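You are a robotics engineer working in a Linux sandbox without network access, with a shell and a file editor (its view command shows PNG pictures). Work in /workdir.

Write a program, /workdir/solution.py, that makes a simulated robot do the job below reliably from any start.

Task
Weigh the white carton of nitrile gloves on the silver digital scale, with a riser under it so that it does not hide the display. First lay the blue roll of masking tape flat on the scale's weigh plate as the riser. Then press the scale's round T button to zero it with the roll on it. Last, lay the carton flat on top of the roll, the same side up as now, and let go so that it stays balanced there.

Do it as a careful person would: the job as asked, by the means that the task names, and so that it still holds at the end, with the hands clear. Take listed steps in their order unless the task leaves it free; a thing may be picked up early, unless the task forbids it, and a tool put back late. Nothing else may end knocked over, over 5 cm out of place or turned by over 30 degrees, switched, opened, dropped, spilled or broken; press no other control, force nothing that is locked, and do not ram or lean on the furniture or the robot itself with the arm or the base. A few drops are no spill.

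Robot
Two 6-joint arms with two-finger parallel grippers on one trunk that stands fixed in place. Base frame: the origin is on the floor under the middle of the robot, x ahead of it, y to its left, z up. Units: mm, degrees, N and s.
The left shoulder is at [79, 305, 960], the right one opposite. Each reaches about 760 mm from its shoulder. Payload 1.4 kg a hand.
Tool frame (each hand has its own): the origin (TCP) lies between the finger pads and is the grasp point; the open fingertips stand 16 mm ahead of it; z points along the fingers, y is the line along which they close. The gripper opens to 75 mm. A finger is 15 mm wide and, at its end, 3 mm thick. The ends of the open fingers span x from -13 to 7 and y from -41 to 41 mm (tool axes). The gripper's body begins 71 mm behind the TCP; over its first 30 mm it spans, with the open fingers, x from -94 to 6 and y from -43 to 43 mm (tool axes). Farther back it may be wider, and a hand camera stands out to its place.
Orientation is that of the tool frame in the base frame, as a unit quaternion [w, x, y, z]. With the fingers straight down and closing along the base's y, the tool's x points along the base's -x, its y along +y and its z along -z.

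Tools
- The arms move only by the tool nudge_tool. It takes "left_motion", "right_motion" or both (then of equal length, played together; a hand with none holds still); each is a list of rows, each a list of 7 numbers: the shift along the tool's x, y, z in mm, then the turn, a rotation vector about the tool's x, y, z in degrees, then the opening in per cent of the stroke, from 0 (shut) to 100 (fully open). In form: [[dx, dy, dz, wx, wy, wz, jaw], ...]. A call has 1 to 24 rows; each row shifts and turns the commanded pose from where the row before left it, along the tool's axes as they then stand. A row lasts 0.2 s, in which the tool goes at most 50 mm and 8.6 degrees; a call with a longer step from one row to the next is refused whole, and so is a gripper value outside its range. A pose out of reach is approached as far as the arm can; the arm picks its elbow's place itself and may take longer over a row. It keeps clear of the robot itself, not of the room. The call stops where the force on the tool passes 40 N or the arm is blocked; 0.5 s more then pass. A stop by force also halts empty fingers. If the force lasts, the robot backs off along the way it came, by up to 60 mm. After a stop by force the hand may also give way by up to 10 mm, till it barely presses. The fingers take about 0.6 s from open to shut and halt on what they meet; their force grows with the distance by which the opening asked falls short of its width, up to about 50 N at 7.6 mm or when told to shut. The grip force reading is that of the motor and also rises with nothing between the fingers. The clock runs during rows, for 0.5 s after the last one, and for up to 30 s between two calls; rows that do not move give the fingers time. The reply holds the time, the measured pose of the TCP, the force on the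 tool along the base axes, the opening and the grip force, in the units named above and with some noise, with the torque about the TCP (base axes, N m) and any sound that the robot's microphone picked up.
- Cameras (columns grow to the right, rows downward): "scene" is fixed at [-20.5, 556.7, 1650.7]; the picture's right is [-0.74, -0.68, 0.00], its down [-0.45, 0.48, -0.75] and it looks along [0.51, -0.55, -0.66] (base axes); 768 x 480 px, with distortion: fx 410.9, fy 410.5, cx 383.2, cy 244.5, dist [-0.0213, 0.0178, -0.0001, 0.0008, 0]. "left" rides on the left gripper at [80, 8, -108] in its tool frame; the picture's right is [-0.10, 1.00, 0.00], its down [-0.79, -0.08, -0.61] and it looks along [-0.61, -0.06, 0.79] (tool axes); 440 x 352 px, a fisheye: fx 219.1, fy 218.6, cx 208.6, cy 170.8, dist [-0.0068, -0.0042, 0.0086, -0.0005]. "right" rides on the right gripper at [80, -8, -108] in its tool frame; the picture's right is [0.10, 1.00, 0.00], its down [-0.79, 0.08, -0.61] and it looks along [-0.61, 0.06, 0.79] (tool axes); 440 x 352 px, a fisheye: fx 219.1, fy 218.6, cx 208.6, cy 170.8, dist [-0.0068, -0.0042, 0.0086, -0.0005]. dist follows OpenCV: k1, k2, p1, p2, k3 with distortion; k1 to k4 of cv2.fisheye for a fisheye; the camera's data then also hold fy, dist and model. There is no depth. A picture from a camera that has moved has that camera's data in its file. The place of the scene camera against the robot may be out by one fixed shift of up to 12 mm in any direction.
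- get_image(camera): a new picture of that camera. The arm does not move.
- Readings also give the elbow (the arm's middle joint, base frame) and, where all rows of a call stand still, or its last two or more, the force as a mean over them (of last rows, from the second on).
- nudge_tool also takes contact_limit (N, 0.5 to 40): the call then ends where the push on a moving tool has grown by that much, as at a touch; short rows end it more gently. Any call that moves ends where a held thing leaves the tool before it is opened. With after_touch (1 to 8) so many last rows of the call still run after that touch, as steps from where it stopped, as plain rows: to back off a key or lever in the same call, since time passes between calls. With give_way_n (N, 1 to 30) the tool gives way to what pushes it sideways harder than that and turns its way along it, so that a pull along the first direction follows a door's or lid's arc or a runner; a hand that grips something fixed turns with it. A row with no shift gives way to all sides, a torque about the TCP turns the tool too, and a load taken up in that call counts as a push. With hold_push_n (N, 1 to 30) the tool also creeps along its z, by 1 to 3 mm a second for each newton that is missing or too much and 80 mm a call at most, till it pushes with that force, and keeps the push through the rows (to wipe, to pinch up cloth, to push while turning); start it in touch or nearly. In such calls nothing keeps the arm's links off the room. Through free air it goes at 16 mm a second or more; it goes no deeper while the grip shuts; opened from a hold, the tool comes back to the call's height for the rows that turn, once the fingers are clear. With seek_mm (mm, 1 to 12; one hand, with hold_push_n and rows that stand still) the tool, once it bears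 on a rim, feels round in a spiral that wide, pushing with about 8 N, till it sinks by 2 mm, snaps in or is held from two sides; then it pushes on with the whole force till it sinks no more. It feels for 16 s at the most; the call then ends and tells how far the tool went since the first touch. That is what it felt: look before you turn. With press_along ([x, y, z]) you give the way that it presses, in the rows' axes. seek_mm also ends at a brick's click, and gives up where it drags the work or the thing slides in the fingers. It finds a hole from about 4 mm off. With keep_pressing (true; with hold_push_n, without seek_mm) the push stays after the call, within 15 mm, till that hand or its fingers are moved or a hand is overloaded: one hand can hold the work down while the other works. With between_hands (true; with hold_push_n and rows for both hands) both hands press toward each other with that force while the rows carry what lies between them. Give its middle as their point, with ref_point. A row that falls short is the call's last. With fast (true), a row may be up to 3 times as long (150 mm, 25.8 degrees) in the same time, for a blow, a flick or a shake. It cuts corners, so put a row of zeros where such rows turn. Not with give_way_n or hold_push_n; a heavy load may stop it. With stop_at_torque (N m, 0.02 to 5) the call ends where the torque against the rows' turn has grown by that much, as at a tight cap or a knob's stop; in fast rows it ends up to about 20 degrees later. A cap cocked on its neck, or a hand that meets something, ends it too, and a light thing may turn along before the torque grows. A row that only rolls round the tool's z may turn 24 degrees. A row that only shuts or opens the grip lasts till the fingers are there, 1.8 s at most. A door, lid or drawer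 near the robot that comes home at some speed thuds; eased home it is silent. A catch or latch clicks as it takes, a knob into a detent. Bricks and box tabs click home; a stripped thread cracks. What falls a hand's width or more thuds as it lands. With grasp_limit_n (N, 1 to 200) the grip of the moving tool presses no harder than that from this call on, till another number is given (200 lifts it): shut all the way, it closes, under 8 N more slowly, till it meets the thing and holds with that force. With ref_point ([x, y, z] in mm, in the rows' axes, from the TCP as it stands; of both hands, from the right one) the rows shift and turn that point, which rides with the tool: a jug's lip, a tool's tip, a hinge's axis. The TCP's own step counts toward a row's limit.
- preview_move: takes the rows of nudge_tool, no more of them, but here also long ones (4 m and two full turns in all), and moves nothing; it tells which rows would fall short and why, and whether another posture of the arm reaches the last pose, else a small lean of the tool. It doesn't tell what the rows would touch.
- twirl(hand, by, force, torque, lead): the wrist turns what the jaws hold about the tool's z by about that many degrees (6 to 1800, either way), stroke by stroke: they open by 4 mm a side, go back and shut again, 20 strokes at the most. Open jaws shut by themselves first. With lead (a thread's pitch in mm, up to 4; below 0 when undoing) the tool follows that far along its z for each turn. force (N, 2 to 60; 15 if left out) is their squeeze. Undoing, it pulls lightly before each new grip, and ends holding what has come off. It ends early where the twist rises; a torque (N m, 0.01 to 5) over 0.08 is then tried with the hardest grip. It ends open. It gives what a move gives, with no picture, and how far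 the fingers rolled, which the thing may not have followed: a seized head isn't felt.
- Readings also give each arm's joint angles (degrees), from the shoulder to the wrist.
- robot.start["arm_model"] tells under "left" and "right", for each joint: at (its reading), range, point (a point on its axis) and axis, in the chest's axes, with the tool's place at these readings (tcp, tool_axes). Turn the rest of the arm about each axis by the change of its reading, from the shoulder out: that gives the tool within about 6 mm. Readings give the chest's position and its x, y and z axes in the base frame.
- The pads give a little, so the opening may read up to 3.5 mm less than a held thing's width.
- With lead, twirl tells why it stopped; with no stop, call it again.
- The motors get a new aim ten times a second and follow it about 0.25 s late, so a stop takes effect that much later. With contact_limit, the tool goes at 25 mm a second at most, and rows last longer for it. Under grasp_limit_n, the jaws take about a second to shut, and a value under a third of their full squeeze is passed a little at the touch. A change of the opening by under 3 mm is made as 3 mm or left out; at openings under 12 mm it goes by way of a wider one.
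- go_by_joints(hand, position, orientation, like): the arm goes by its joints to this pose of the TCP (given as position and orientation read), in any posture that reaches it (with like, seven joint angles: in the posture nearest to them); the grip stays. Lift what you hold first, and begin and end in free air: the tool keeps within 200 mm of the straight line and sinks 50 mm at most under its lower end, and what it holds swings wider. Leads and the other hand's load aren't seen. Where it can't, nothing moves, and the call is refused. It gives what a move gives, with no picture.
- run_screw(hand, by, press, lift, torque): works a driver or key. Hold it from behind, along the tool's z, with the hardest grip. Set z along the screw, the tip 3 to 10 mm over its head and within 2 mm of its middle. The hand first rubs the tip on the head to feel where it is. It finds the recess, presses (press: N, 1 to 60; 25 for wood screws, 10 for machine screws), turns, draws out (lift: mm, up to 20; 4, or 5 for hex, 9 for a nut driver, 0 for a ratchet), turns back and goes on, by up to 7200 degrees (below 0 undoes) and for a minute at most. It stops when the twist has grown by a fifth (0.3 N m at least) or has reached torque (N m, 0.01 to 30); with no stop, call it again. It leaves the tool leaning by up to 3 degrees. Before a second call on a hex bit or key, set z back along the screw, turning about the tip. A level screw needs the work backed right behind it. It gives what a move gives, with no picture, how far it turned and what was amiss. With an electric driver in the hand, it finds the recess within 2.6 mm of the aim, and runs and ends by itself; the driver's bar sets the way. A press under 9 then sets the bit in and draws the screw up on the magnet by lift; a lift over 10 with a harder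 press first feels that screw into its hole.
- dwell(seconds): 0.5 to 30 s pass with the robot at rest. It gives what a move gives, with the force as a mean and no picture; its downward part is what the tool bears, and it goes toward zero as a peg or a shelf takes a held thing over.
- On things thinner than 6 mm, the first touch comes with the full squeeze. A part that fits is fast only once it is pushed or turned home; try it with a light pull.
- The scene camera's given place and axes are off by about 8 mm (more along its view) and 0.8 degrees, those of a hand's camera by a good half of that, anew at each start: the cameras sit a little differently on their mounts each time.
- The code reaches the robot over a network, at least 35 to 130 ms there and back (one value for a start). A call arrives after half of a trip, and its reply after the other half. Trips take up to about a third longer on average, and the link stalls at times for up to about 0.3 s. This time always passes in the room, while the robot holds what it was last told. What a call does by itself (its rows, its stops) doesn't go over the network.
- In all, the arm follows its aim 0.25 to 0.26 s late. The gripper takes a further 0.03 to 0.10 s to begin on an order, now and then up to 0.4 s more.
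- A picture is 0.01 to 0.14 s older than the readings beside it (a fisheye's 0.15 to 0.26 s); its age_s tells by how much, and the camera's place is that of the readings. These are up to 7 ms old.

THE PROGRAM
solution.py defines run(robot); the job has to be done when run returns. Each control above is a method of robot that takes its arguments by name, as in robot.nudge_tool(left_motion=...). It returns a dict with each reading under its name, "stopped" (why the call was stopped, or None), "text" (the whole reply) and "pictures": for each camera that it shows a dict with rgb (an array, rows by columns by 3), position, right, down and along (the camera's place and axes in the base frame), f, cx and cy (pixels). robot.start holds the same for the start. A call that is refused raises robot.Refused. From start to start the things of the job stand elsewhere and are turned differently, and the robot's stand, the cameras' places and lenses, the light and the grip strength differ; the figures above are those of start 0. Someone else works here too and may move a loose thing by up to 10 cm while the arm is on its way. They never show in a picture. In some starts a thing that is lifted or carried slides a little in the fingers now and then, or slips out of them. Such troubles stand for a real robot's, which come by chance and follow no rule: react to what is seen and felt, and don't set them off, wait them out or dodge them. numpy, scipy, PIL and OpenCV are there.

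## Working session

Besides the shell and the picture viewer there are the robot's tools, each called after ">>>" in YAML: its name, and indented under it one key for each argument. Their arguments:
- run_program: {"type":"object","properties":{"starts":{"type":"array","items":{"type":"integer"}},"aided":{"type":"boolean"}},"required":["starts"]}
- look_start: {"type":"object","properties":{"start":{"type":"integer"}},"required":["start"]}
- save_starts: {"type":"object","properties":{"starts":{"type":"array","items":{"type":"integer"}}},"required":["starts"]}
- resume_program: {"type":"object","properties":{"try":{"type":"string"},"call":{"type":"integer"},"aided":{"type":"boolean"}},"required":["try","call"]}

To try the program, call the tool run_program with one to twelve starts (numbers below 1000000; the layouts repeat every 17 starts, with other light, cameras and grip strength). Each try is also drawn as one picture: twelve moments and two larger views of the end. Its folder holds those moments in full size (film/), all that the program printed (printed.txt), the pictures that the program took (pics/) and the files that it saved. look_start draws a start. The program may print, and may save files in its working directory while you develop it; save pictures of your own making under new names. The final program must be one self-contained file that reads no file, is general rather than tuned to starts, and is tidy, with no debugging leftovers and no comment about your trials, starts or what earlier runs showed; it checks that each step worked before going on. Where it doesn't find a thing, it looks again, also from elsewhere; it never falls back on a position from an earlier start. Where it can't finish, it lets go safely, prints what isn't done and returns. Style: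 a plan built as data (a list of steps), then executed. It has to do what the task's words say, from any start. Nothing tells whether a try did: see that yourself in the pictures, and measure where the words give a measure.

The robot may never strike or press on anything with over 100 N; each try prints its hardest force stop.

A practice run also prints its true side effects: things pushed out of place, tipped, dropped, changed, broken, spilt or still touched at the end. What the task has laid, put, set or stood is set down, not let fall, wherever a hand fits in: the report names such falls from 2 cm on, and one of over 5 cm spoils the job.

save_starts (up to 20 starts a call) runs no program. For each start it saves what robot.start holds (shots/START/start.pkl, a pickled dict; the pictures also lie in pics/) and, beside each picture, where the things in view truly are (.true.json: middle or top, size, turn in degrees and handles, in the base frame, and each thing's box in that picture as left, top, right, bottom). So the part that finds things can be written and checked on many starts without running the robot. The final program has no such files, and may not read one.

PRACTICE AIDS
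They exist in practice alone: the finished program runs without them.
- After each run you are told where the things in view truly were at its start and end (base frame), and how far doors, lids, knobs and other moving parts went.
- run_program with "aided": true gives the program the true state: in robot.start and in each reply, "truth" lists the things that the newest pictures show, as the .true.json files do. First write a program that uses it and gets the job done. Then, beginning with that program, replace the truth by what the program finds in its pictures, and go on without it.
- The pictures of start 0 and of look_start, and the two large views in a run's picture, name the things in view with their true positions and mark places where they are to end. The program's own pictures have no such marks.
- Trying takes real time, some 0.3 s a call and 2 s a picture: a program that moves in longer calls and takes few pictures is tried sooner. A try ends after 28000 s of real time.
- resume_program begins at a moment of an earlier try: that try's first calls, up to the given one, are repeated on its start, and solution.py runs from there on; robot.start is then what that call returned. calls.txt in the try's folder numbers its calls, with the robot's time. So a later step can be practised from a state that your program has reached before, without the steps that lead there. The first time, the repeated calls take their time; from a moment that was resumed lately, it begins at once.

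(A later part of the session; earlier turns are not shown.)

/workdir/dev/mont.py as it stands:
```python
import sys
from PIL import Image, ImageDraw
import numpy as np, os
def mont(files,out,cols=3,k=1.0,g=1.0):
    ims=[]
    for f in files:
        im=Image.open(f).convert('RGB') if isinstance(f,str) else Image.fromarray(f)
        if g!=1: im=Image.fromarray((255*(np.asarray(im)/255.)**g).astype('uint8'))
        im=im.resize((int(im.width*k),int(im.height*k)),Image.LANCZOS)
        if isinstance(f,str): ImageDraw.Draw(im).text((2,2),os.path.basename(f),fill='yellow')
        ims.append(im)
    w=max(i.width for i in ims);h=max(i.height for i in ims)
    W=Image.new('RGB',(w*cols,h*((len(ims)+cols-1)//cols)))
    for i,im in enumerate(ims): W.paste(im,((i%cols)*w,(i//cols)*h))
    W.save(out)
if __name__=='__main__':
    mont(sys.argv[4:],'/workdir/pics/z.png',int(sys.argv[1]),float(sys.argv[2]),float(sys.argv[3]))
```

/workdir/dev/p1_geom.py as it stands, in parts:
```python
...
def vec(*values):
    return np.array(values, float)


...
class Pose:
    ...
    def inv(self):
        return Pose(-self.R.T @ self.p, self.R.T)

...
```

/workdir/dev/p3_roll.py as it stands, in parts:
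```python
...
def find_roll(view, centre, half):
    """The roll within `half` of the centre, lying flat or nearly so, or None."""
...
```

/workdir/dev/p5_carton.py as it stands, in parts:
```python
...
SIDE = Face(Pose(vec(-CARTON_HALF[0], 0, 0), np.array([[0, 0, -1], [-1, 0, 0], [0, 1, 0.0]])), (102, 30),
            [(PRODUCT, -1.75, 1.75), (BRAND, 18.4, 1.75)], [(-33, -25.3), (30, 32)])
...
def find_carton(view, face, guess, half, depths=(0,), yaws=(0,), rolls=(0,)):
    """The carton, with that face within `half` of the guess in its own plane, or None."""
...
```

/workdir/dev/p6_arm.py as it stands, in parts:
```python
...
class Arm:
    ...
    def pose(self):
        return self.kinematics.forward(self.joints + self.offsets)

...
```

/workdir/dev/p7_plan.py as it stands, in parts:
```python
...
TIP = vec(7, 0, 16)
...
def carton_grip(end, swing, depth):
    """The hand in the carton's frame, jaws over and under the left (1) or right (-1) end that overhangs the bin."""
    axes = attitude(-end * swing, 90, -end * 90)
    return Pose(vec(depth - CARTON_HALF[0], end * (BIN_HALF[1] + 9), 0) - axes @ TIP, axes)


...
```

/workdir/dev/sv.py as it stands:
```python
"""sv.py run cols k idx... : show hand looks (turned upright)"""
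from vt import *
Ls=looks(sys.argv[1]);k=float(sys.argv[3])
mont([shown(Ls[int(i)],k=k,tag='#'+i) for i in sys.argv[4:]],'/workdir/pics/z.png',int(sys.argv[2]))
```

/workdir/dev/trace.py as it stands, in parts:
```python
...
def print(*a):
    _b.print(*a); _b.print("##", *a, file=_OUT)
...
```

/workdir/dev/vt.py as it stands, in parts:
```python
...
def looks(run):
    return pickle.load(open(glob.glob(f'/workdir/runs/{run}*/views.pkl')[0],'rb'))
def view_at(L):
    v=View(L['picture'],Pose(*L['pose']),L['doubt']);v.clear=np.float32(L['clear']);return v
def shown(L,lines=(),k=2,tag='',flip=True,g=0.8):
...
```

```bash
cd /workdir/runs; cat 019_start18/trace.txt | cut -c1-170
```

```text
STEP look over the bench real 0
   found scale [602.3 138.7 968.8] [-0.2 -0.3 1.1] q0.93
   found roll [501.7 415 945.1] [-0.4 -0.5 -0] q0.69
   found carton [616.9 -163.8 1098.9] [-0.5 -0.2 0.5] q0.90
STEP raise the hands real 4
 t4 l [296 377 1010] err [-0.8 -1 -1] [-0.1 0.3 0] sl7 w75.0   
 t8 l [301 397 1130] err [-0.1 0.2 3.1] [0.2 -0.6 -0.1] sl14 w75.0   
   fingers left [6.75 0.72 -5] 1.0
 t10 r [293 -376 1010] err [-0.9 1.3 -0.5] [0.2 0.6 0.1] sl6 w75.0   
 t13 r [301 -397 1130] err [-0.1 -0.3 -0.1] [-0.2 -0 -0.1] sl14 w75.0   
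   fingers right [-6.54 0.26 -0.17] 0.78
STEP find the scale, the roll and the carton real 18
STEP lay the roll on the weigh plate real 18
 t17 l [487 173 1093] err [-1.5 0.3 -1.3] [-0.3 0.3 0] sl10 w75.0   
  look #0
   found scale [593 117.7 964.3] [-1.2 -1.5 -0.3] q0.81
   learn [-6.3 1.2 1.5] off [-0 0.1 0.2 1.1 0.5 -0.3]
 t20 l [386 385 1075] err [-0.3 -0.4 -0.3] [0.1 0.1 -0.1] sl24 w75.0   
  look #1
   found roll [482.7 408.9 940.5] [1.3 -1 -0] q0.95
   learn [-0.5 -1.3 1] off [-0 0 0 2 0 -0]
 grip 48.0 48.0 0.0
   take RollTake(side=1, tilt=35, yaw=14.106753656455398, lean=0)
 t23 l [392 423 1061] err [0.6 0.6 0.8] [0.2 -0.3 0.1] sl35 w48.0   
  look #2
   found roll [480 404.7 939.6] [0.1 -0.7 0] q0.93
   learn [0.4 -0.1 0.7] off [-0 -0 -0.2 2.5 0.1 0]
 t25 l [446 442 1003] err [0.3 0.6 1] [0.1 0.2 -0.1] sl48 w48.0   
  look #3
   found roll [478.8 402.4 940] [0 -0.3 -0] q0.89
   learn [0 -0 0.3] off [-0 -0 -0.2 2.8 0.2 0]
 t26 l [446 440 1003] err [0.8 -0.2 0.6] [-0.1 0.2 -0.1] sl49 w48.0   
  look #4
   found roll [477.9 402.4 940.6] [0.1 -0.2 -0] q0.90
   learn [-0.6 -0.1 0.2] off [0 0 -0.3 2.9 0.1 0.1]
 t28 l [466 448 961] err [0.3 -0.8 0.7] [-0.2 0 -0.1] sl57 w48.0   
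  look #5
   found roll [478.1 402.3 940] [-0.1 0.1 -0] q0.87
   learn [-0 0.1 -0.1] off [0 0 -0.3 2.8 0.2 0]
 grip 0 17.2 55.4
 t32 l [446 440 1003] err [0.7 -0.4 -2.4] [-0.2 0.2 -0] sl49 W1.00 un [0.1 -0.4 0 -0 0.1 -0] w17.2   
  look #6
   held roll [459.2 394.6 980.8] moved [1.6 0.4 0.8] [-0.3 -0.1 0] q1.00 w 17.2
 t37 l [559 168 1006] err [0.6 1.6 0.3] [-0.2 -0.1 0.2] sl38 W1.00 un [0.2 0.2 -0.3 0.2 0.2 -0] w16.3   
  look #7
   held roll [549 122.9 987.2] moved [2.2 -1.4 1] [-3.6 -4 0] q0.86 w 16.3
   found scale NONE
 t40 l [521 210 1024] err [-0.8 0.3 -2.8] [-0.2 0.3 -0.1] sl31 W1.00 un [0.1 0 -0.6 0.2 0.3 0.1] w16.3   
  look #8
   held roll [515.2 163.4 1000.1] moved [-0 0.2 -0] [0.1 -0 0] q0.89 w 16.3
   found scale NONE
 t42 l [513 169 1049] err [0.4 0.3 1.3] [0.2 -0.3 -0.1] sl19 W1.00 un [-0.1 0.1 0 0.1 -0.3 0.2] w16.3   
  look #9
   held roll [516.2 123.4 1028.9] moved [-0.2 0 0] [0.1 0 0] q0.92 w 16.3
   found scale [579 122.6 958.9] [-0.9 -0.2 -0.8] q0.54
   learn [-0.9 0.9 0.2] off [0 -0 -0.2 3 0.5 -0.1]
 t44 l [583 172 999] err [2 0.6 0.3] [-0.1 -0.5 0.2] sl4 W1.00 un [0.1 0.4 -0.8 0.9 -0.1 -0.1] w16.2   
  look #10
   held roll [572.6 127.6 978.4] moved [-0.1 0.3 0.1] [-0.1 0.1 0] q0.90 w 16.2
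 t46 l [588 170 989] err [0.6 -0.5 -3.4] [0 0.2 -0.1] sl5 W1.00 un [-0 -0.4 0 0.1 0 0.1] w16.2   
 t46 l [588 170 989] err [-2.9 0.3 -5.8] [0.2 1 -0.2] sl5 W1.00 un [0 0.3 -1.5 0.2 0.1 0.1] w16.2   
 t47 l [588 170 989] err [-1 0.6 -1.5] [0.2 0.2 0.2] sl5 W1.00 un [-0 0.3 -0.9 0.3 -0.2 -0.1] w16.2   
 t49 l [591 170 976] err [-2.3 -0.2 3.9] [-0.3 0 0] sl8 w16.2   
 t50 l [587 171 981] err [0 0 0] [0 0 0] sl8 w16.2 relax  
 grip 48.0 48.2 0.1
 t54 l [566 176 1023] err [0.1 -0 5.1] [-0.1 -0.5 -0] sl4 w48.2   
 t56 l [464 163 1093] err [1.1 0.1 0.6] [-0 -0 0.2] sl16 w48.2   
  look #11
   found scale [577 126.3 955.9] [0.1 1.3 0] q0.71
   learn [2.1 -0.1 -1.3] off [0 0 -0.3 2.6 0.6 -0.2]
 t57 l [460 165 1095] err [2 -1.6 -0.9] [-0.3 -0.1 -0] sl16 w48.2   
  look #12
   found roll [579 124.8 956.8] [0.7 -1 -0] q0.89
   learn [1.2 -0.7 1] off [0 -0.1 -0.4 2.7 0.4 -0.1]
   offset [-2.69 -1.61 -2.37]
STEP zero the scale with its T button real 95
 grip 0 0.0 40.9
 t60 l [432 95 1050] err [-0.1 1.3 0.3] [0.1 -0 0.2] sl20 w0.0   
  look #13
   found scale [580.7 123.7 957.7] [0.1 0.2 0.2] q0.37
   learn [0.3 -0.1 -0.2] off [0 -0 -0.4 2.7 0.4 -0.1]
 t63 l [477 68 1007] err [1.9 0.4 2.7] [0.3 -0.6 -0.1] sl24 w0.0   
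 t64 l [477 68 1007] err [1.2 -1.7 0.6] [-0.4 -0.4 -0.2] sl24 w0.0   
 t65 l [477 68 1007] err [0.2 -0.7 0.9] [-0.1 -0.1 0] sl24 w0.0   
  look #14
   found scale [580.8 123.9 960.2] [0.1 0.1 0.1] q0.49
   learn [-2.2 -0.1 -0.1] off [0 0.3 -0.5 2.5 0.3 -0.2]
 t66 l [478 68 993] err [-0 -0 -2.5] [-0.1 0.2 0.1] sl28 w0.0   
 t67 l [478 68 993] err [-0.1 0.7 -0.5] [0.1 0.1 -0.1] sl28 w0.0   
  look #15
   found scale [582.6 122.3 961.6] [-1.2 -1 -1.3] q0.37
   learn [-3.6 1.2 1] off [0 0.4 -0.4 2.9 0.6 -0.1]
 t69 l [475 72 988] err [0.3 -0.1 0.3] [0.3 0.2 0.1] sl30 w0.0   
 t71 l [475 72 967] err [0.5 -0.2 9.5] [-0.4 -0.8 0.2] sl35 w0.0   click
  look #16
 t73 l [475 72 1004] err [-0.9 0.3 2.3] [-0.2 -0 0.1] sl26 w0.0   
 t75 l [431 96 1049] err [0.1 0.2 1.3] [-0.3 -0.2 0.1] sl21 w0.0   
 t76 l [431 96 1051] err [-1.1 1.4 -0.4] [0.2 0.3 0] sl21 w0.0   
  look #17
   found scale [581 128.1 953.9] [0.3 0.8 0.6] q0.41
   learn [4.1 -0.3 -0.9] off [0 0.4 -0.7 2.8 0.6 -0.1]
   width 29.25 click
STEP lay the carton on the roll real 127
   grip plan left [2.46 97.11 0]
 grip 75.0 74.9 0.1
 t80 l [288 175 1130] err [0 1 1.9] [-0.2 -0.1 0.4] sl16 w74.9   
 t87 l [453 -33 1098] err [-1.5 0.9 1.2] [0 -0.1 -0.1] sl28 w74.9   
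  look #18
   found carton [597.3 -174.1 1105.1] [-0.8 0.6 1.6] q0.98
   learn [-7.1 0.8 -0.6] off [0 0.5 -0.4 3 0.4 -0.7]
 t90 l [480 -45 1099] err [-0.7 1.2 -2.1] [0.2 0 -0.1] sl27 w74.9   
  look #19
   found carton [598.8 -170.3 1098.2] [0 0.7 1.7] q0.99
   learn [-0.2 -0 -0.7] off [0 0.5 -0.4 2.9 0.4 -0.7]
 t91 l [482 -41 1098] err [-0.5 0 -2.5] [0.2 0.2 -0.1] sl27 w74.9   
 t94 l [575 -38 1098] err [-1.2 -0.5 2.1] [-0.1 0 -0.2] sl27 w74.9   
 t94 l [575 -38 1098] err [0.6 0.7 2] [-0.2 -0.3 0.3] sl27 w74.9   
 t96 l [575 -38 1098] err [0.1 0.2 1] [-0.1 -0.2 -0.2] sl27 w74.9   
  look #20
   found carton [593.3 -172.6 1097.6] [0.2 0.3 1] q0.93
   learn [0.4 -0.2 -0.3] off [0 0.6 -0.4 2.8 0.4 -0.7]
 t97 l [571 -40 1098] err [0.6 0.4 -3.8] [0.4 0.3 0] sl27 w74.9   
 t98 l [571 -40 1098] err [0.3 -0.1 -1.4] [-0.4 0.1 -0.1] sl27 w74.9   
  look #21
   found carton [591 -175.2 1099] [0.1 0.2 0.7] q0.96
   learn [-1 -0.1 -0.2] off [-0 0.6 -0.3 2.8 0.4 -0.7]
 t100 l [569 -43 1098] err [0.1 0.3 -2.8] [0.3 0.3 -0] sl27 w74.9   
 t100 l [569 -43 1098] err [0.7 0.4 -0.4] [-0 0.1 0.1] sl27 w74.9   
  look #22
   found carton [591.5 -174.9 1098.4] [0 0.2 0.9] q0.98
   learn [-0.4 -0 -0.2] off [0 0.7 -0.3 2.7 0.4 -0.7]
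 t103 l [585 -66 1098] err [4.1 9.6 4.2] [-0.4 -0.3 1.8] sl27 w74.9   
 t104 l [585 -66 1098] err [-0.9 0.3 1.9] [0.3 -0.2 0.2] sl27 w74.9   
  look #23
   found carton [587.9 -185.6 1097.2] [0.1 0.2 -0.6] q0.98
   learn [0.8 -0.1 -0.2] off [-0 0.6 -0.3 2.6 0.4 -0.7]
 t106 l [584 -77 1098] err [-1.8 -1.6 2.4] [-0.3 -0.3 -0.3] sl27 w74.9   
 t107 l [584 -77 1098] err [0.2 0.4 1] [-0.3 -0.1 0.1] sl27 w74.9   
  look #24
   found carton [591.9 -181.1 1097.9] [0.1 0.2 -0.1] q0.98
   learn [0.1 -0.1 -0.2] off [-0 0.7 -0.3 2.6 0.4 -0.7]
 t109 l [595 -84 1098] err [0.3 1.4 -1.1] [0.4 -0.1 0.5] sl27 w74.9   
  look #25
   found carton [589.2 -183.1 1098] [0.1 0.1 -0.7] q0.98
   learn [0 -0.1 -0.1] off [-0 0.7 -0.3 2.6 0.4 -0.7]
 grip 0 64.1 54.8
  look #26
   held carton [589.2 -184.2 1096.1] moved [-0.2 -1.1 -1.3] [0.3 1.1 -0.8] q0.98 w 64.1
 t114 l [595 -83 1096] err [0.7 0.7 3.8] [-0.3 -0.4 0.4] sl28 W4.20 un [-0 0.1 0.2 0.2 -0.5 -0] w64.1   
 t116 l [594 -82 1136] err [2.5 -1.3 -8.7] [0.3 0.3 0] sl28 W4.20 un [0 -1 -0 0.5 0 0.1] w64.1   
 t118 l [594 -82 1136] err [2.5 -1.3 -8.5] [0.3 0.3 0] sl28 W4.14 un [-0 -0.9 0 0.5 0 -0] w64.1   
 t120 l [594 -82 1136] err [1.3 -2.1 -6.2] [0.1 0.3 0.1] sl28 W4.08 un [-0.2 -0.7 0 0.3 -0.2 -0.1] w64.1   
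  look #27
   held carton [590.5 -185.2 1129.4] moved [-0.1 -0 -0.2] [0 0.1 -0] q0.98 w 64.1
 t125 l [490 186 1136] err [1.1 0 0.3] [-0.1 0.2 -0.3] sl27 W4.03 un [0.1 -0.3 0.5 -0.5 0.4 -0.1] w64.1   
  look #28
   held carton [488.1 83.7 1136.5] moved [-0.3 -0.3 0.1] [-0.1 -0 -0.3] q0.98 w 64.1
   found roll [584.8 124.2 954.7] [0.8 -1.5 -0] q0.93
   learn [3.3 -0.8 1.5] off [-0 0.9 -1 3.2 0.4 -0.1]
 t129 l [587 225 1136] err [-0.4 -0.8 1.1] [-0.1 -0.6 -0.1] sl28 W4.17 un [-0.1 -0.1 -0.3 1 -0 -0.2] w64.1   
 t132 l [587 225 1045] err [-0.4 -2 -5.1] [0 0.7 -0.5] sl28 W3.83 un [-0.1 -0.4 -0.1 -0.4 0.3 0.1] w64.1   
  look #29
   held carton [584.4 120.6 1040.2] moved [0.1 0.1 0] [0 -0 0.1] q0.98 w 64.1
 t135 l [588 224 1027] err [1.3 -0.5 1] [0.1 0.1 -0.2] sl26 W4.02 un [-0 -0.1 0.5 -0.6 0.2 0] w64.1   
 t138 l [588 224 1012] err [0.6 -0.1 0.7] [-0.3 0.1 -0.2] sl23 w64.1   
 t139 l [588 224 1013] err [0 0 0] [0 0 0] sl23 w64.1 relax  
 grip 75.0 75.0 0.1
 t143 l [563 260 1012] err [0.8 -2.1 -1.9] [0 0 -0.6] sl21 w75.0   
 t145 l [442 253 1010] err [-1.2 -2.6 -1.1] [0.1 0 -0.7] sl11 w75.0   
  look #30
   found carton [593.5 123.9 1014.2] [0.1 0.6 1.7] q0.98
   learn [1.8 -0.1 -0.6] off [-0 0.8 -1 3.1 0.5 -0.1]
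   offset [7.93 1.36 58.77]
STEP take the hands clear real 252
 t153 l [301 397 1130] err [1.5 -0.8 0.8] [-0 -0.4 0] sl17 w75.0   
## Done: the carton lies on the roll on the zeroed scale.
```

View /workdir/runs/019_start18/film.png

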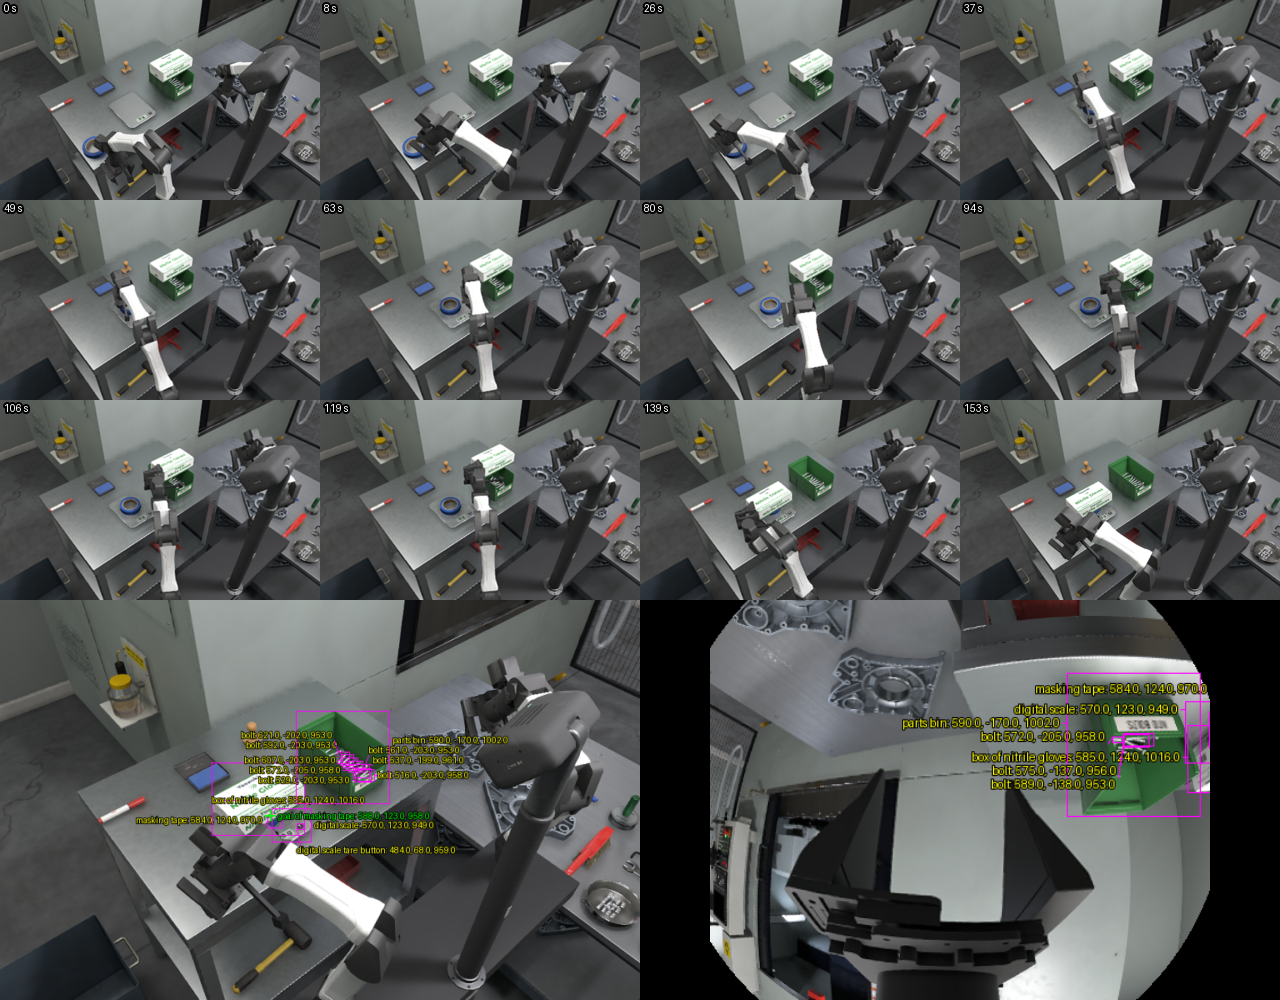

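```bash
cd /workdir/runs; grep -v learn 019_start22/trace.txt | cut -c1-150 | sed -n '14,200p' | grep -v "^  look" | awk 'NR<=200'
```

```text
 t16 l [404 76 1093] err [0.8 -0.2 -0.1] [-0.1 -0.3 0.4] sl15 w74.9   
   found scale [519.8 -19 969.6] [-2.9 -1.3 1.6] q0.71
 t19 l [368 242 1075] err [-2.5 0 1.8] [0 0.1 0.1] sl24 w74.9   
   found roll [491.2 205.4 938.2] [-0.3 -1.2 -0] q1.00
 grip 48.0 47.9 0.0
   take RollTake(side=1, tilt=35, yaw=-12.348452861679421, lean=0)
 t23 l [419 261 1060] err [-1 1 -3] [0.4 0.4 0] sl36 w47.9   
   found roll [487.3 205.1 939.4] [-0.4 -0.5 -0] q1.00
 t24 l [473 254 1003] err [-1 -0.5 -1.4] [-0 -0.1 0] sl49 w47.9   
   found roll [484.6 201.8 940.7] [-0.6 -0.2 -0] q1.00
 t26 l [472 252 1003] err [-1.9 -1.7 -2] [0.1 0.4 -0.2] sl49 w47.9   
 t26 l [472 252 1003] err [1.3 -0.8 -0.7] [-0 -0 0.1] sl49 w47.9   
   found roll [484.7 204.9 939.9] [-0.2 -0.2 -0] q1.00
 t29 l [494 251 961] err [1.3 0.4 0.3] [0.1 0.1 0] sl57 w47.9   
   found roll [484 205.2 940.1] [0.1 0.2 -0] q0.92
 grip 0 16.4 57.7
 t32 l [472 254 1003] err [1.4 0.5 -1.6] [0.1 0.1 -0.1] sl49 W1.00 un [0.1 -0.4 0.2 0 -0 0.1] w16.4   
   held roll [465.4 208.7 981.3] moved [1.8 0.5 1] [-0.4 0 0] q1.00 w 16.4
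 t36 l [498 31 1007] err [1.9 0.9 2.2] [-0 -0.3 -0] sl39 W1.00 un [0.2 -0.2 0.7 -0.3 -0 0.3] w16.4   
   held roll [475.4 -7.7 988.6] moved [0 -0.2 0.2] [-0.4 -0.1 0] q0.93 w 16.4
   found scale NONE
 t38 l [498 31 1024] err [1.2 -0.8 1.8] [-0.5 -0.4 -0.3] sl29 W1.00 un [0.1 0.2 -0.2 0.6 0.3 0.2] w16.4   
   held roll [474.5 -9.2 1005.1] moved [-0 0.1 -0.1] [0.2 0 0] q0.85 w 16.4
   found scale NONE
 t40 l [497 71 1049] err [-0.2 -0.8 -1.9] [-0 0.2 0] sl30 W1.00 un [-0.1 -0.1 -0.3 0.2 0 -0.1] w16.4   
   held roll [472.1 30.7 1026.4] moved [-0 -0 -0] [0 0 0] q0.84 w 16.4
   found scale NONE
 t42 l [531 36 998] err [-0.1 -1.7 4] [-0.4 -0.2 0] sl22 W1.00 un [-0.1 -0 0.8 -0.4 0 -0.3] w16.4   
   held roll [506 -5.2 982.5] moved [-0.4 0.1 0.3] [-0.3 0.1 0] q0.98 w 16.4
 t43 l [536 33 989] err [-2.5 1.2 -0] [0.1 0.1 -0.1] sl23 W1.00 un [-0 0.7 -1.2 0.3 0 0.1] w16.4   
 t45 l [538 31 976] err [-0.9 -1.6 4.8] [-0.4 -0.2 -0.3] sl26 w16.4   
 t46 l [538 30 981] err [0 0 0] [0 0 0] sl26 w16.4 relax  
 grip 48.0 48.3 0.1
 t49 l [519 41 1023] err [1 0.6 -3.5] [0.2 0.4 0.2] sl22 w48.3   
 t51 l [414 60 1093] err [1.2 1.1 -0.7] [-0.2 -0.1 0] sl16 w48.3   
   found scale [507.4 -1.7 959.6] [0 0.5 1.3] q0.72
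 t52 l [414 59 1096] err [0.4 2 1.7] [-0.2 -0.2 0.1] sl15 w48.3   
   found roll [514.5 -3.9 957.8] [-0.8 0.4 0] q1.00
   offset [6.6 -1.28 -1.29]
STEP zero the scale with its T button real 82
 grip 0 0.0 44.3
 t56 l [371 -23 1050] err [-0.4 -1 -4] [0.2 0.5 0] sl17 w0.0   
   found scale [507.2 -0.5 959.8] [0.3 0.3 1.6] q0.62
 t58 l [405 -60 1007] err [1.1 1.6 1.4] [0.1 -0.2 -0.1] sl12 w0.0   
 t59 l [405 -60 1007] err [0.5 0.7 1.2] [0.2 -0 -0] sl12 w0.0   
   found scale [506.5 -2.5 958.9] [0.2 1 1.1] q0.50
 t61 l [407 -61 994] err [0.9 -0.5 -2.2] [0.3 0.1 0.1] sl18 w0.0   
 t62 l [407 -61 994] err [0.2 -0.4 -3.1] [0.3 0.1 0] sl18 w0.0   
 t63 l [407 -61 994] err [-0.5 -0.5 -2] [0.3 0.1 0] sl18 w0.0   
 t64 l [407 -61 994] err [0.8 0.9 -2] [0.2 0.4 0.1] sl18 w0.0   
   found scale [509.6 -1.5 960] [0.3 0.1 2] q0.35
 t65 l [408 -61 988] err [0.5 0.4 -0.5] [0.1 0.1 0.2] sl20 w0.0   
 t68 l [408 -61 967] err [1.6 1.2 8.6] [-0.6 -0.7 0.1] sl29 w0.0   click
 t71 l [408 -61 1004] err [0.4 0.2 2.8] [-0.4 -0.4 0.2] sl12 w0.0   
 t72 l [373 -25 1049] err [-0.7 1.7 -0.1] [-0.1 0.3 -0.2] sl15 w0.0   
 t73 l [372 -23 1049] err [-2 1.5 -1.4] [0.3 0.2 0] sl16 w0.0   
   found scale [513.3 -3.6 957.2] [-0.3 0.1 1.6] q0.63
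   width 28.5 click
STEP lay the carton on the roll real 112
   grip plan left [2.46 97.11 0]
 grip 75.0 74.9 0.1
 t78 l [241 113 1130] err [0.2 -0 1.7] [-0.6 -0.4 0.1] sl16 w74.9   
 t85 l [418 -122 1098] err [0 0.5 0.8] [-0.1 0.1 -0] sl27 w74.9   
   found carton [605.1 -265 1107.8] [-2.6 1.1 2.7] q0.98
 t88 l [485 -140 1099] err [-0.7 1.7 1.6] [-0.2 -0.3 -0.1] sl26 w74.9   
   found carton [601.1 -266.5 1096.8] [-0.5 0.9 2.5] q0.98
 t90 l [482 -139 1098] err [-0.4 0.1 -0.3] [0.2 -0.1 -0.2] sl25 w74.9   
 t92 l [575 -136 1098] err [0.6 1.5 2.8] [-0.2 -0.2 0.1] sl25 w74.9   
 t93 l [575 -136 1098] err [-1.5 -0.1 3.3] [-0.1 -0.2 -0.1] sl25 w74.9   
 t94 l [575 -136 1098] err [-1.1 -0.4 1.2] [-0 -0 -0.2] sl25 w74.9   
   found carton [594 -271.4 1096.8] [-0.1 0.3 1.7] q0.98
 t96 l [570 -139 1098] err [1.4 0.4 1.2] [-0 -0.2 0.3] sl25 w74.9   
   found carton [592.8 -272.6 1098] [-0.1 0.2 1.6] q0.98
 t99 l [585 -164 1098] err [-0.5 -0.6 0.6] [-0.1 -0.2 0.2] sl25 w74.9   
   found carton [591.7 -271.6 1097.7] [-0.1 0.2 1.7] q0.98
 t101 l [591 -174 1098] err [-0.5 2 1.5] [-0.3 -0.3 -0] sl25 w74.9   
   found carton [590.7 -271.3 1098.5] [-0.1 0.1 1.4] q0.98
 grip 0 64.0 58.1
   held carton [591.2 -272.9 1096.7] moved [-0.2 -1.1 0.6] [0.4 0.9 -0.8] q0.98 w 64.0
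 t105 l [592 -173 1097] err [-0.2 0.1 3.7] [-0.7 -0.2 0.3] sl25 W4.20 un [-0.1 0.1 0.2 0.1 -0.4 -0.4] w64.0   
 t108 l [590 -171 1136] err [2 -1.6 -10.8] [0.2 0.8 0.1] sl25 W4.20 un [-0 -0.9 -0.1 0.1 -0.1 -0.4] w64.0   
 t110 l [590 -171 1136] err [1.9 -1.6 -10.3] [0.2 0.8 0.1] sl25 W4.20 un [-0 -0.8 -0.1 0 0 -0.4] w64.0   
 t112 l [590 -171 1136] err [1.9 -1.7 -9.7] [0.1 0.6 0] sl25 W4.21 un [0 -0.9 0 0.2 0.1 -0.4] w64.0   
 t114 l [590 -171 1136] err [1.9 -1.8 -9.3] [0.1 0.6 0] sl25 W4.19 un [-0 -0.9 0.1 0.1 0 -0.4] w64.0   
   held carton [592.6 -273.3 1126.3] moved [-0.1 -0.1 -0.1] [0 0.1 -0.1] q0.98 w 64.0
 t120 l [424 57 1136] err [1.6 -0 5] [-0 -0.4 0.5] sl25 W4.17 un [-0.1 0 0.9 -0.6 -0.6 0.2] w64.0   
   held carton [427.2 -42.9 1141.2] moved [-0.2 -0.2 0.1] [-0.1 -0 -0.2] q0.98 w 64.0
   found roll [536.5 20.9 960.4] [0.1 -0.9 -0] q0.98
 t124 l [534 121 1136] err [2.2 2.1 -0.7] [-0 0.3 0.5] sl25 W4.29 un [0.2 -0.2 0.3 -0.3 -0.4 -0] w64.0   
 t127 l [534 121 1046] err [2 -0.8 0.2] [-0.1 0.3 0.2] sl25 W4.37 un [-0.2 -0.1 0.5 -0.6 -0.4 -0.1] w64.0   
   held carton [537.9 20.1 1046.3] moved [0 -0 0] [-0 -0 -0] q0.98 w 64.0
 t130 l [534 121 1028] err [2.8 0.7 2.9] [-0.3 -0.2 0.4] sl22 W4.50 un [0 -0.1 0.6 -0.2 -0.4 -0.2] w64.0   
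 t132 l [534 121 1028] err [2.8 0.6 2.5] [-0.2 -0.3 0.3] sl22 W4.49 un [0 -0.1 0.6 -0 -0.3 -0.2] w64.0   
 t136 l [534 121 1013] err [2.7 1.4 -2.4] [-0 0.4 0.5] sl18 w64.0   
 t136 l [536 122 1010] err [0 0 0] [0 0 0] sl19 w64.0 relax  
 grip 75.0 74.9 0.0
 t140 l [510 158 1010] err [0.8 -0.9 -2.6] [0.2 0.3 0.3] sl15 w74.9   
 t142 l [390 149 1008] err [2.7 0.4 -0.5] [-0 0.6 -0.1] sl6 w74.9   
   found carton [546.4 25 1013.5] [0.4 0.4 4] q0.98
   offset [10.92 4.16 58.12]
STEP take the hands clear real 232
 t150 l [301 397 1130] err [-1.2 0.4 0.8] [0.2 -0.3 0.1] sl16 w74.9   
## Done: the carton lies on the roll on the zeroed scale.
```

```bash
cd /workdir/runs; cat 019_start17/trace.txt | cut -c1-150 | sed -n '13,62p'
```

```text
STEP lay the roll on the weigh plate real 15
 t16 l [469 134 1093] err [-1.1 -0.2 -1.3] [-0 0.6 -0.2] sl11 w75.0   
  look #0
   found scale [580 73.7 939.5] [0.7 3.7 -1] q0.81
   learn [18.5 -0.7 -3.7] off [0 -0.6 -0.8 -1.8 0.4 -0.3]
 t19 l [492 273 1075] err [1.1 -1.1 -0.4] [-0.2 -0 0.3] sl16 w75.0   
  look #1
   found roll [631.8 243.1 938.8] [0 -0.9 -0] q0.92
   learn [1.2 -0 0.9] off [-0 -0.8 -1 -1.3 0.4 -0.2]
 grip 48.0 48.0 0.0
   take RollTake(side=1, tilt=40, yaw=-5.700190245999546, lean=0)
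 t22 l [554 291 1060] err [0.2 0.8 -0.8] [0 0 -0] sl33 w48.0   
  look #2
   found roll [629.4 244.4 941.8] [0.4 -0.4 0] q0.93
   learn [-1.8 -0.4 0.4] off [0 -0.7 -0.9 -1.2 0.4 0]
 t24 l [611 291 1003] err [-0.7 1 1.1] [0.1 0.1 -0] sl32 w48.0   
  look #3
   found roll [701.2 295.5 942.6] [0.4 0.2 0] q0.96
   learn [-2.6 -0.4 -0.2] off [-0 -0.4 -0.9 -1.4 0.3 0.3]
   take RollTake(side=1, tilt=49, yaw=-0.43815839655680633, lean=0)
 t26 l [681 341 1004] err [3.4 -0.1 3.8] [-0.1 -0.8 0.1] sl9 w48.0   
 t26 l [681 341 1004] err [1.9 -0 1.6] [-0.1 -0.5 0.2] sl9 w48.0   
  look #4
   found roll [702 296.9 943] [-0.3 -0 0] q0.92
   learn [-3 0.3 0] off [-0 -0.1 -1.1 -1.5 0.1 -0.2]
 t29 l [703 344 961] err [-0.5 -0.3 3.4] [-0.1 -0.2 -0.1] sl6 w48.0   
  look #5
   found roll NONE
## While trying to lay the roll on the weigh plate: the fingers did not get astride the roll.
## This has not worked yet: lay the roll on the weigh plate.
 t31 l [680 342 1007] err [0.6 0.2 -9] [-0.1 0.7 0.2] sl8 w48.0   
STEP lay the roll on the weigh plate real 42
 t35 l [458 129 1094] err [-0.3 1.5 -4.8] [0.3 0.7 0] sl10 w48.0   
  look #6
   found scale [594 68.7 953.8] [-0.1 1.3 -1.2] q0.80
   learn [4.2 0.1 -1.3] off [-0 -0.1 -1.3 -1.9 0.4 -0.1]
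 t38 l [522 298 1075] err [1.4 0.5 0.8] [-0.1 -0.5 0.3] sl11 w48.0   
  look #7
   found roll [706.4 293.6 935.5] [0.1 -1.1 0] q0.96
   learn [4.5 -0.1 1.1] off [-0 -0.3 -1.4 -1.8 0.4 -0.1]
 grip 48.0 48.0 0.1
   take RollTake(side=1, tilt=49, yaw=9.42601063221608, lean=0)
 t41 l [619 335 1059] err [-0.5 -0.9 -3.3] [0 0.5 -0.1] sl32 w48.0   
  look #8
   found roll [703.5 297.7 943.4] [0.3 -0.7 -0] q0.95
   learn [-3.4 -0.3 0.7] off [-0 -0.2 -1.3 -1.5 0.2 -0.1]
 t43 l [672 342 1003] err [-1.2 -0.3 2.2] [0.2 0.1 -0.1] sl16 w48.0   
  look #9
   found roll [703.1 297.3 942.6] [0.2 -0.1 0] q0.91
   learn [-2.6 -0.2 0.1] off [-0 0.1 -1.4 -1.5 0.3 0.1]
```

```bash
cd /workdir/dev; python3 - <<'EOF'
from vt import *
A=looks('019_start17');B=looks('019_start18')
mont([shown(A[4],k=1.2,tag='17 #4'),shown(A[5],k=1.2,tag='17 #5'),shown(B[5],k=1.2,tag='18 #5'),shown(B[22],k=1.2,tag='18 #22'),shown(B[23],k=1.2,tag='18 #23'),shown(B[24],k=1.2,tag='18 #24')],'/workdir/pics/z.png',3)
EOF
ls /workdir/runs/019_start22/film /workdir/runs/019_start22/; grep -n "" /workdir/runs/019_start22/calls.txt | sed -n '60,64p' | cut -c1-200
```

```text
/workdir/runs/019_start22/:
calls.txt
film
film.png
pics
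printed.txt
solution.py
trace.txt
views.pkl

/workdir/runs/019_start22/film:
00_0s.png
01_7s.png
02_24s.png
03_36s.png
04_47s.png
05_58s.png
06_78s.png
07_92s.png
08_104s.png
09_116s.png
10_136s.png
11_150s.png
60:60 75.0 s nudge_tool
61:61 77.8 s nudge_tool
62:62 82.0 s nudge_tool
63:63 85.3 s nudge_tool
64:64 85.4 s get_image
```

View /workdir/pics/z.png

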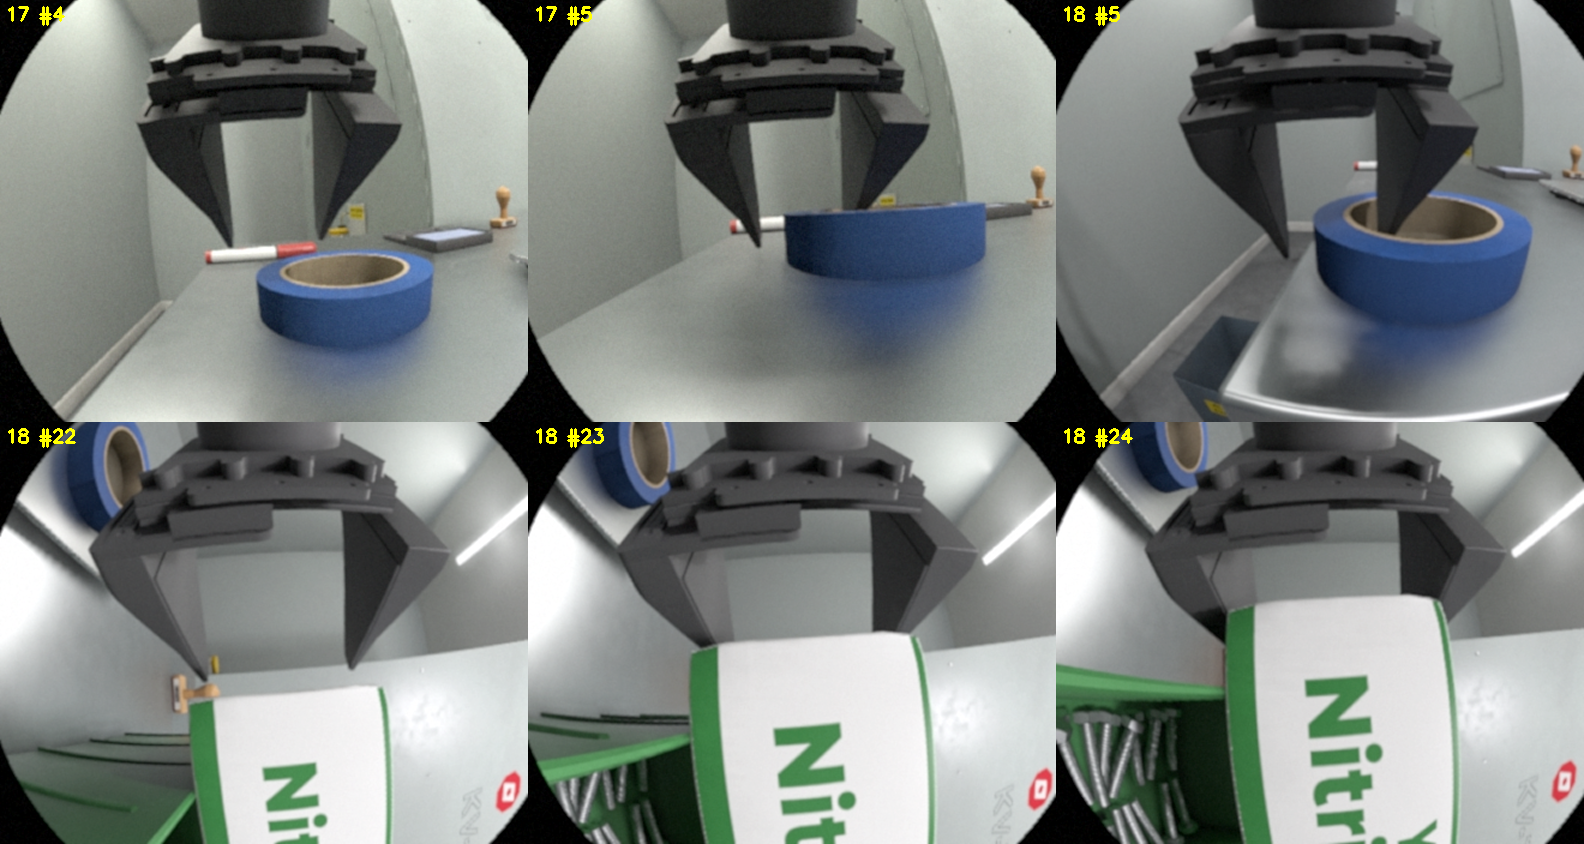

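```bash
cd /workdir/dev; cat > heldcheck.py <<'EOF'
from vt import *
for run in sys.argv[1:]:
    Ls=looks(run);g=carton_grip(1,25,75)
    for i,L in enumerate(Ls):
        if 55<L['opening']<70:
            H=Pose(*L['tool']);v=view_at(L)
            for end in (1,-1):
                f=find_carton(v,SIDE,H@carton_grip(end,25,75).inv(),(25,20),depths=(0,-12,12),rolls=(0,-6,6))
                if f: break
            if f:
                h=f.pose.inv()@H
                print(run,i,'tcp in carton',h.p.round(1),'tip',h(TIP).round(1),'closing axis',np.degrees(h.R[:2,1]).round(2))
EOF
python3 heldcheck.py 019_start18 019_start22; grep fingers ../runs/019*/trace.txt | grep -v astride
```

```text
019_start18 26 tcp in carton [3.200e+00 1.019e+02 1.000e-01] tip [15.2 89.2  0.5] closing axis [ 1.78 -0.13]
019_start18 27 tcp in carton [ 3.200e+00  1.017e+02 -1.000e-01] tip [15.2 89.   0.2] closing axis [ 1.46 -0.04]
019_start18 28 tcp in carton [  3.  101.9  -0.2] tip [15.1 89.3 -0. ] closing axis [1.21 0.18]
019_start18 29 tcp in carton [ 3.10e+00  1.02e+02 -1.00e-01] tip [15.1 89.3  0.2] closing axis [1.39 0.05]
019_start22 24 tcp in carton [ 1.3 99.9 -0.3] tip [13.1 87.   0.1] closing axis [ 1.12 -0.66]
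019_start22 25 tcp in carton [ 1.3 99.9 -0.3] tip [13.1 87.   0.1] closing axis [ 1.12 -0.67]
019_start22 26 tcp in carton [  1.1 100.2  -0.2] tip [13.  87.3  0.1] closing axis [ 1.13 -0.59]
019_start22 27 tcp in carton [  1.1 100.2  -0.3] tip [12.9 87.3  0.1] closing axis [ 1.09 -0.58]
../runs/019_start17/trace.txt:   fingers left [-4.01 0.53 0.51] 1.0
../runs/019_start17/trace.txt:   fingers right [2.45 1.43 -0.2] 0.87
../runs/019_start18/trace.txt:   fingers left [6.75 0.72 -5] 1.0
../runs/019_start18/trace.txt:   fingers right [-6.54 0.26 -0.17] 0.78
../runs/019_start22/trace.txt:   fingers left [1.22 0.06 -8.73] 1.0
../runs/019_start22/trace.txt:   fingers right [-8.35 3.52 0.43] 0.84
```

```bash
cd /workdir/dev; python3 - <<'EOF'
import cv2,glob
from mont import mont
ims=[]
for n in ('05_58s','06_78s','07_92s','08_104s','09_116s','10_136s'):
    im=cv2.imread(f'/workdir/runs/019_start22/film/{n}.png')[:,:,::-1];h,w=im.shape[:2]
    c=cv2.resize(im[int(h*.25):int(h*.8),int(w*.3):int(w*.75)],None,fx=1.5,fy=1.5).copy();cv2.putText(c,n,(5,20),0,.6,(255,255,0),2);ims.append(c)
mont(ims,'/workdir/pics/z.png',3)
EOF
```

```text
(no output)
```

View /workdir/pics/z.png

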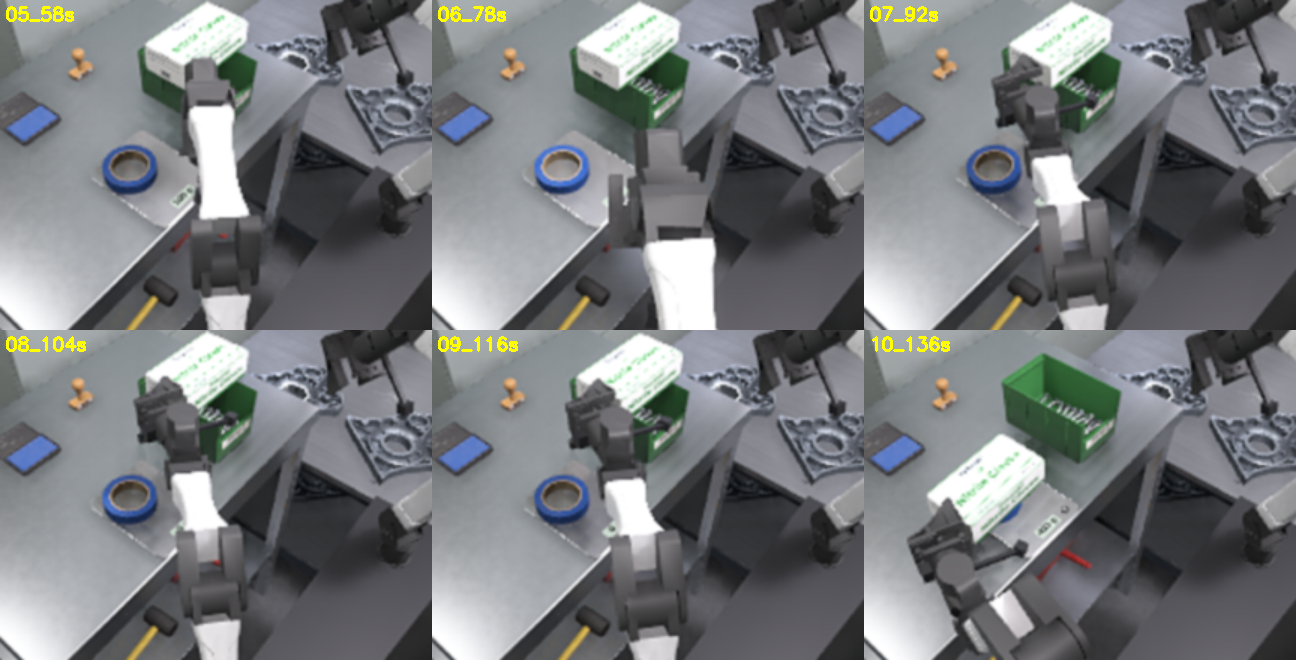

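```bash
cd /workdir/dev; python3 sv.py 019_start22 3 1.2 10 11 12 13 14 16; python3 - <<'EOF'
from vt import *
Ls=looks('019_start22')
for i in range(10,19):
    L=Ls[i];f=find_roll(view_at(L),vec(520,0,950),(140,140));print(i,L['t'],L['tool'][0].round(),f and (f.pose.p.round(),round(f.quality,2)))
EOF
```

```text
10 42.0 [ 531.   34. 1002.] None
11 51.1 [ 415.   61. 1093.] (array([514.,  -4., 960.]), 1.0)
12 52.5 [ 414.   61. 1098.] (array([514.,  -4., 958.]), 1.0)
13 56.0 [ 370.  -24. 1046.] (array([513.,  -2., 960.]), 1.0)
14 59.2 [ 406.  -59. 1009.] (array([528.,  23., 959.]), 1.0)
15 63.8 [407. -60. 992.] (array([531.,  24., 960.]), 1.0)
16 68.4 [409. -59. 976.] (array([532.,  23., 958.]), 1.0)
17 73.0 [ 370.  -21. 1048.] (array([534.,  23., 959.]), 1.0)
18 85.3 [ 418. -122. 1099.] None
```

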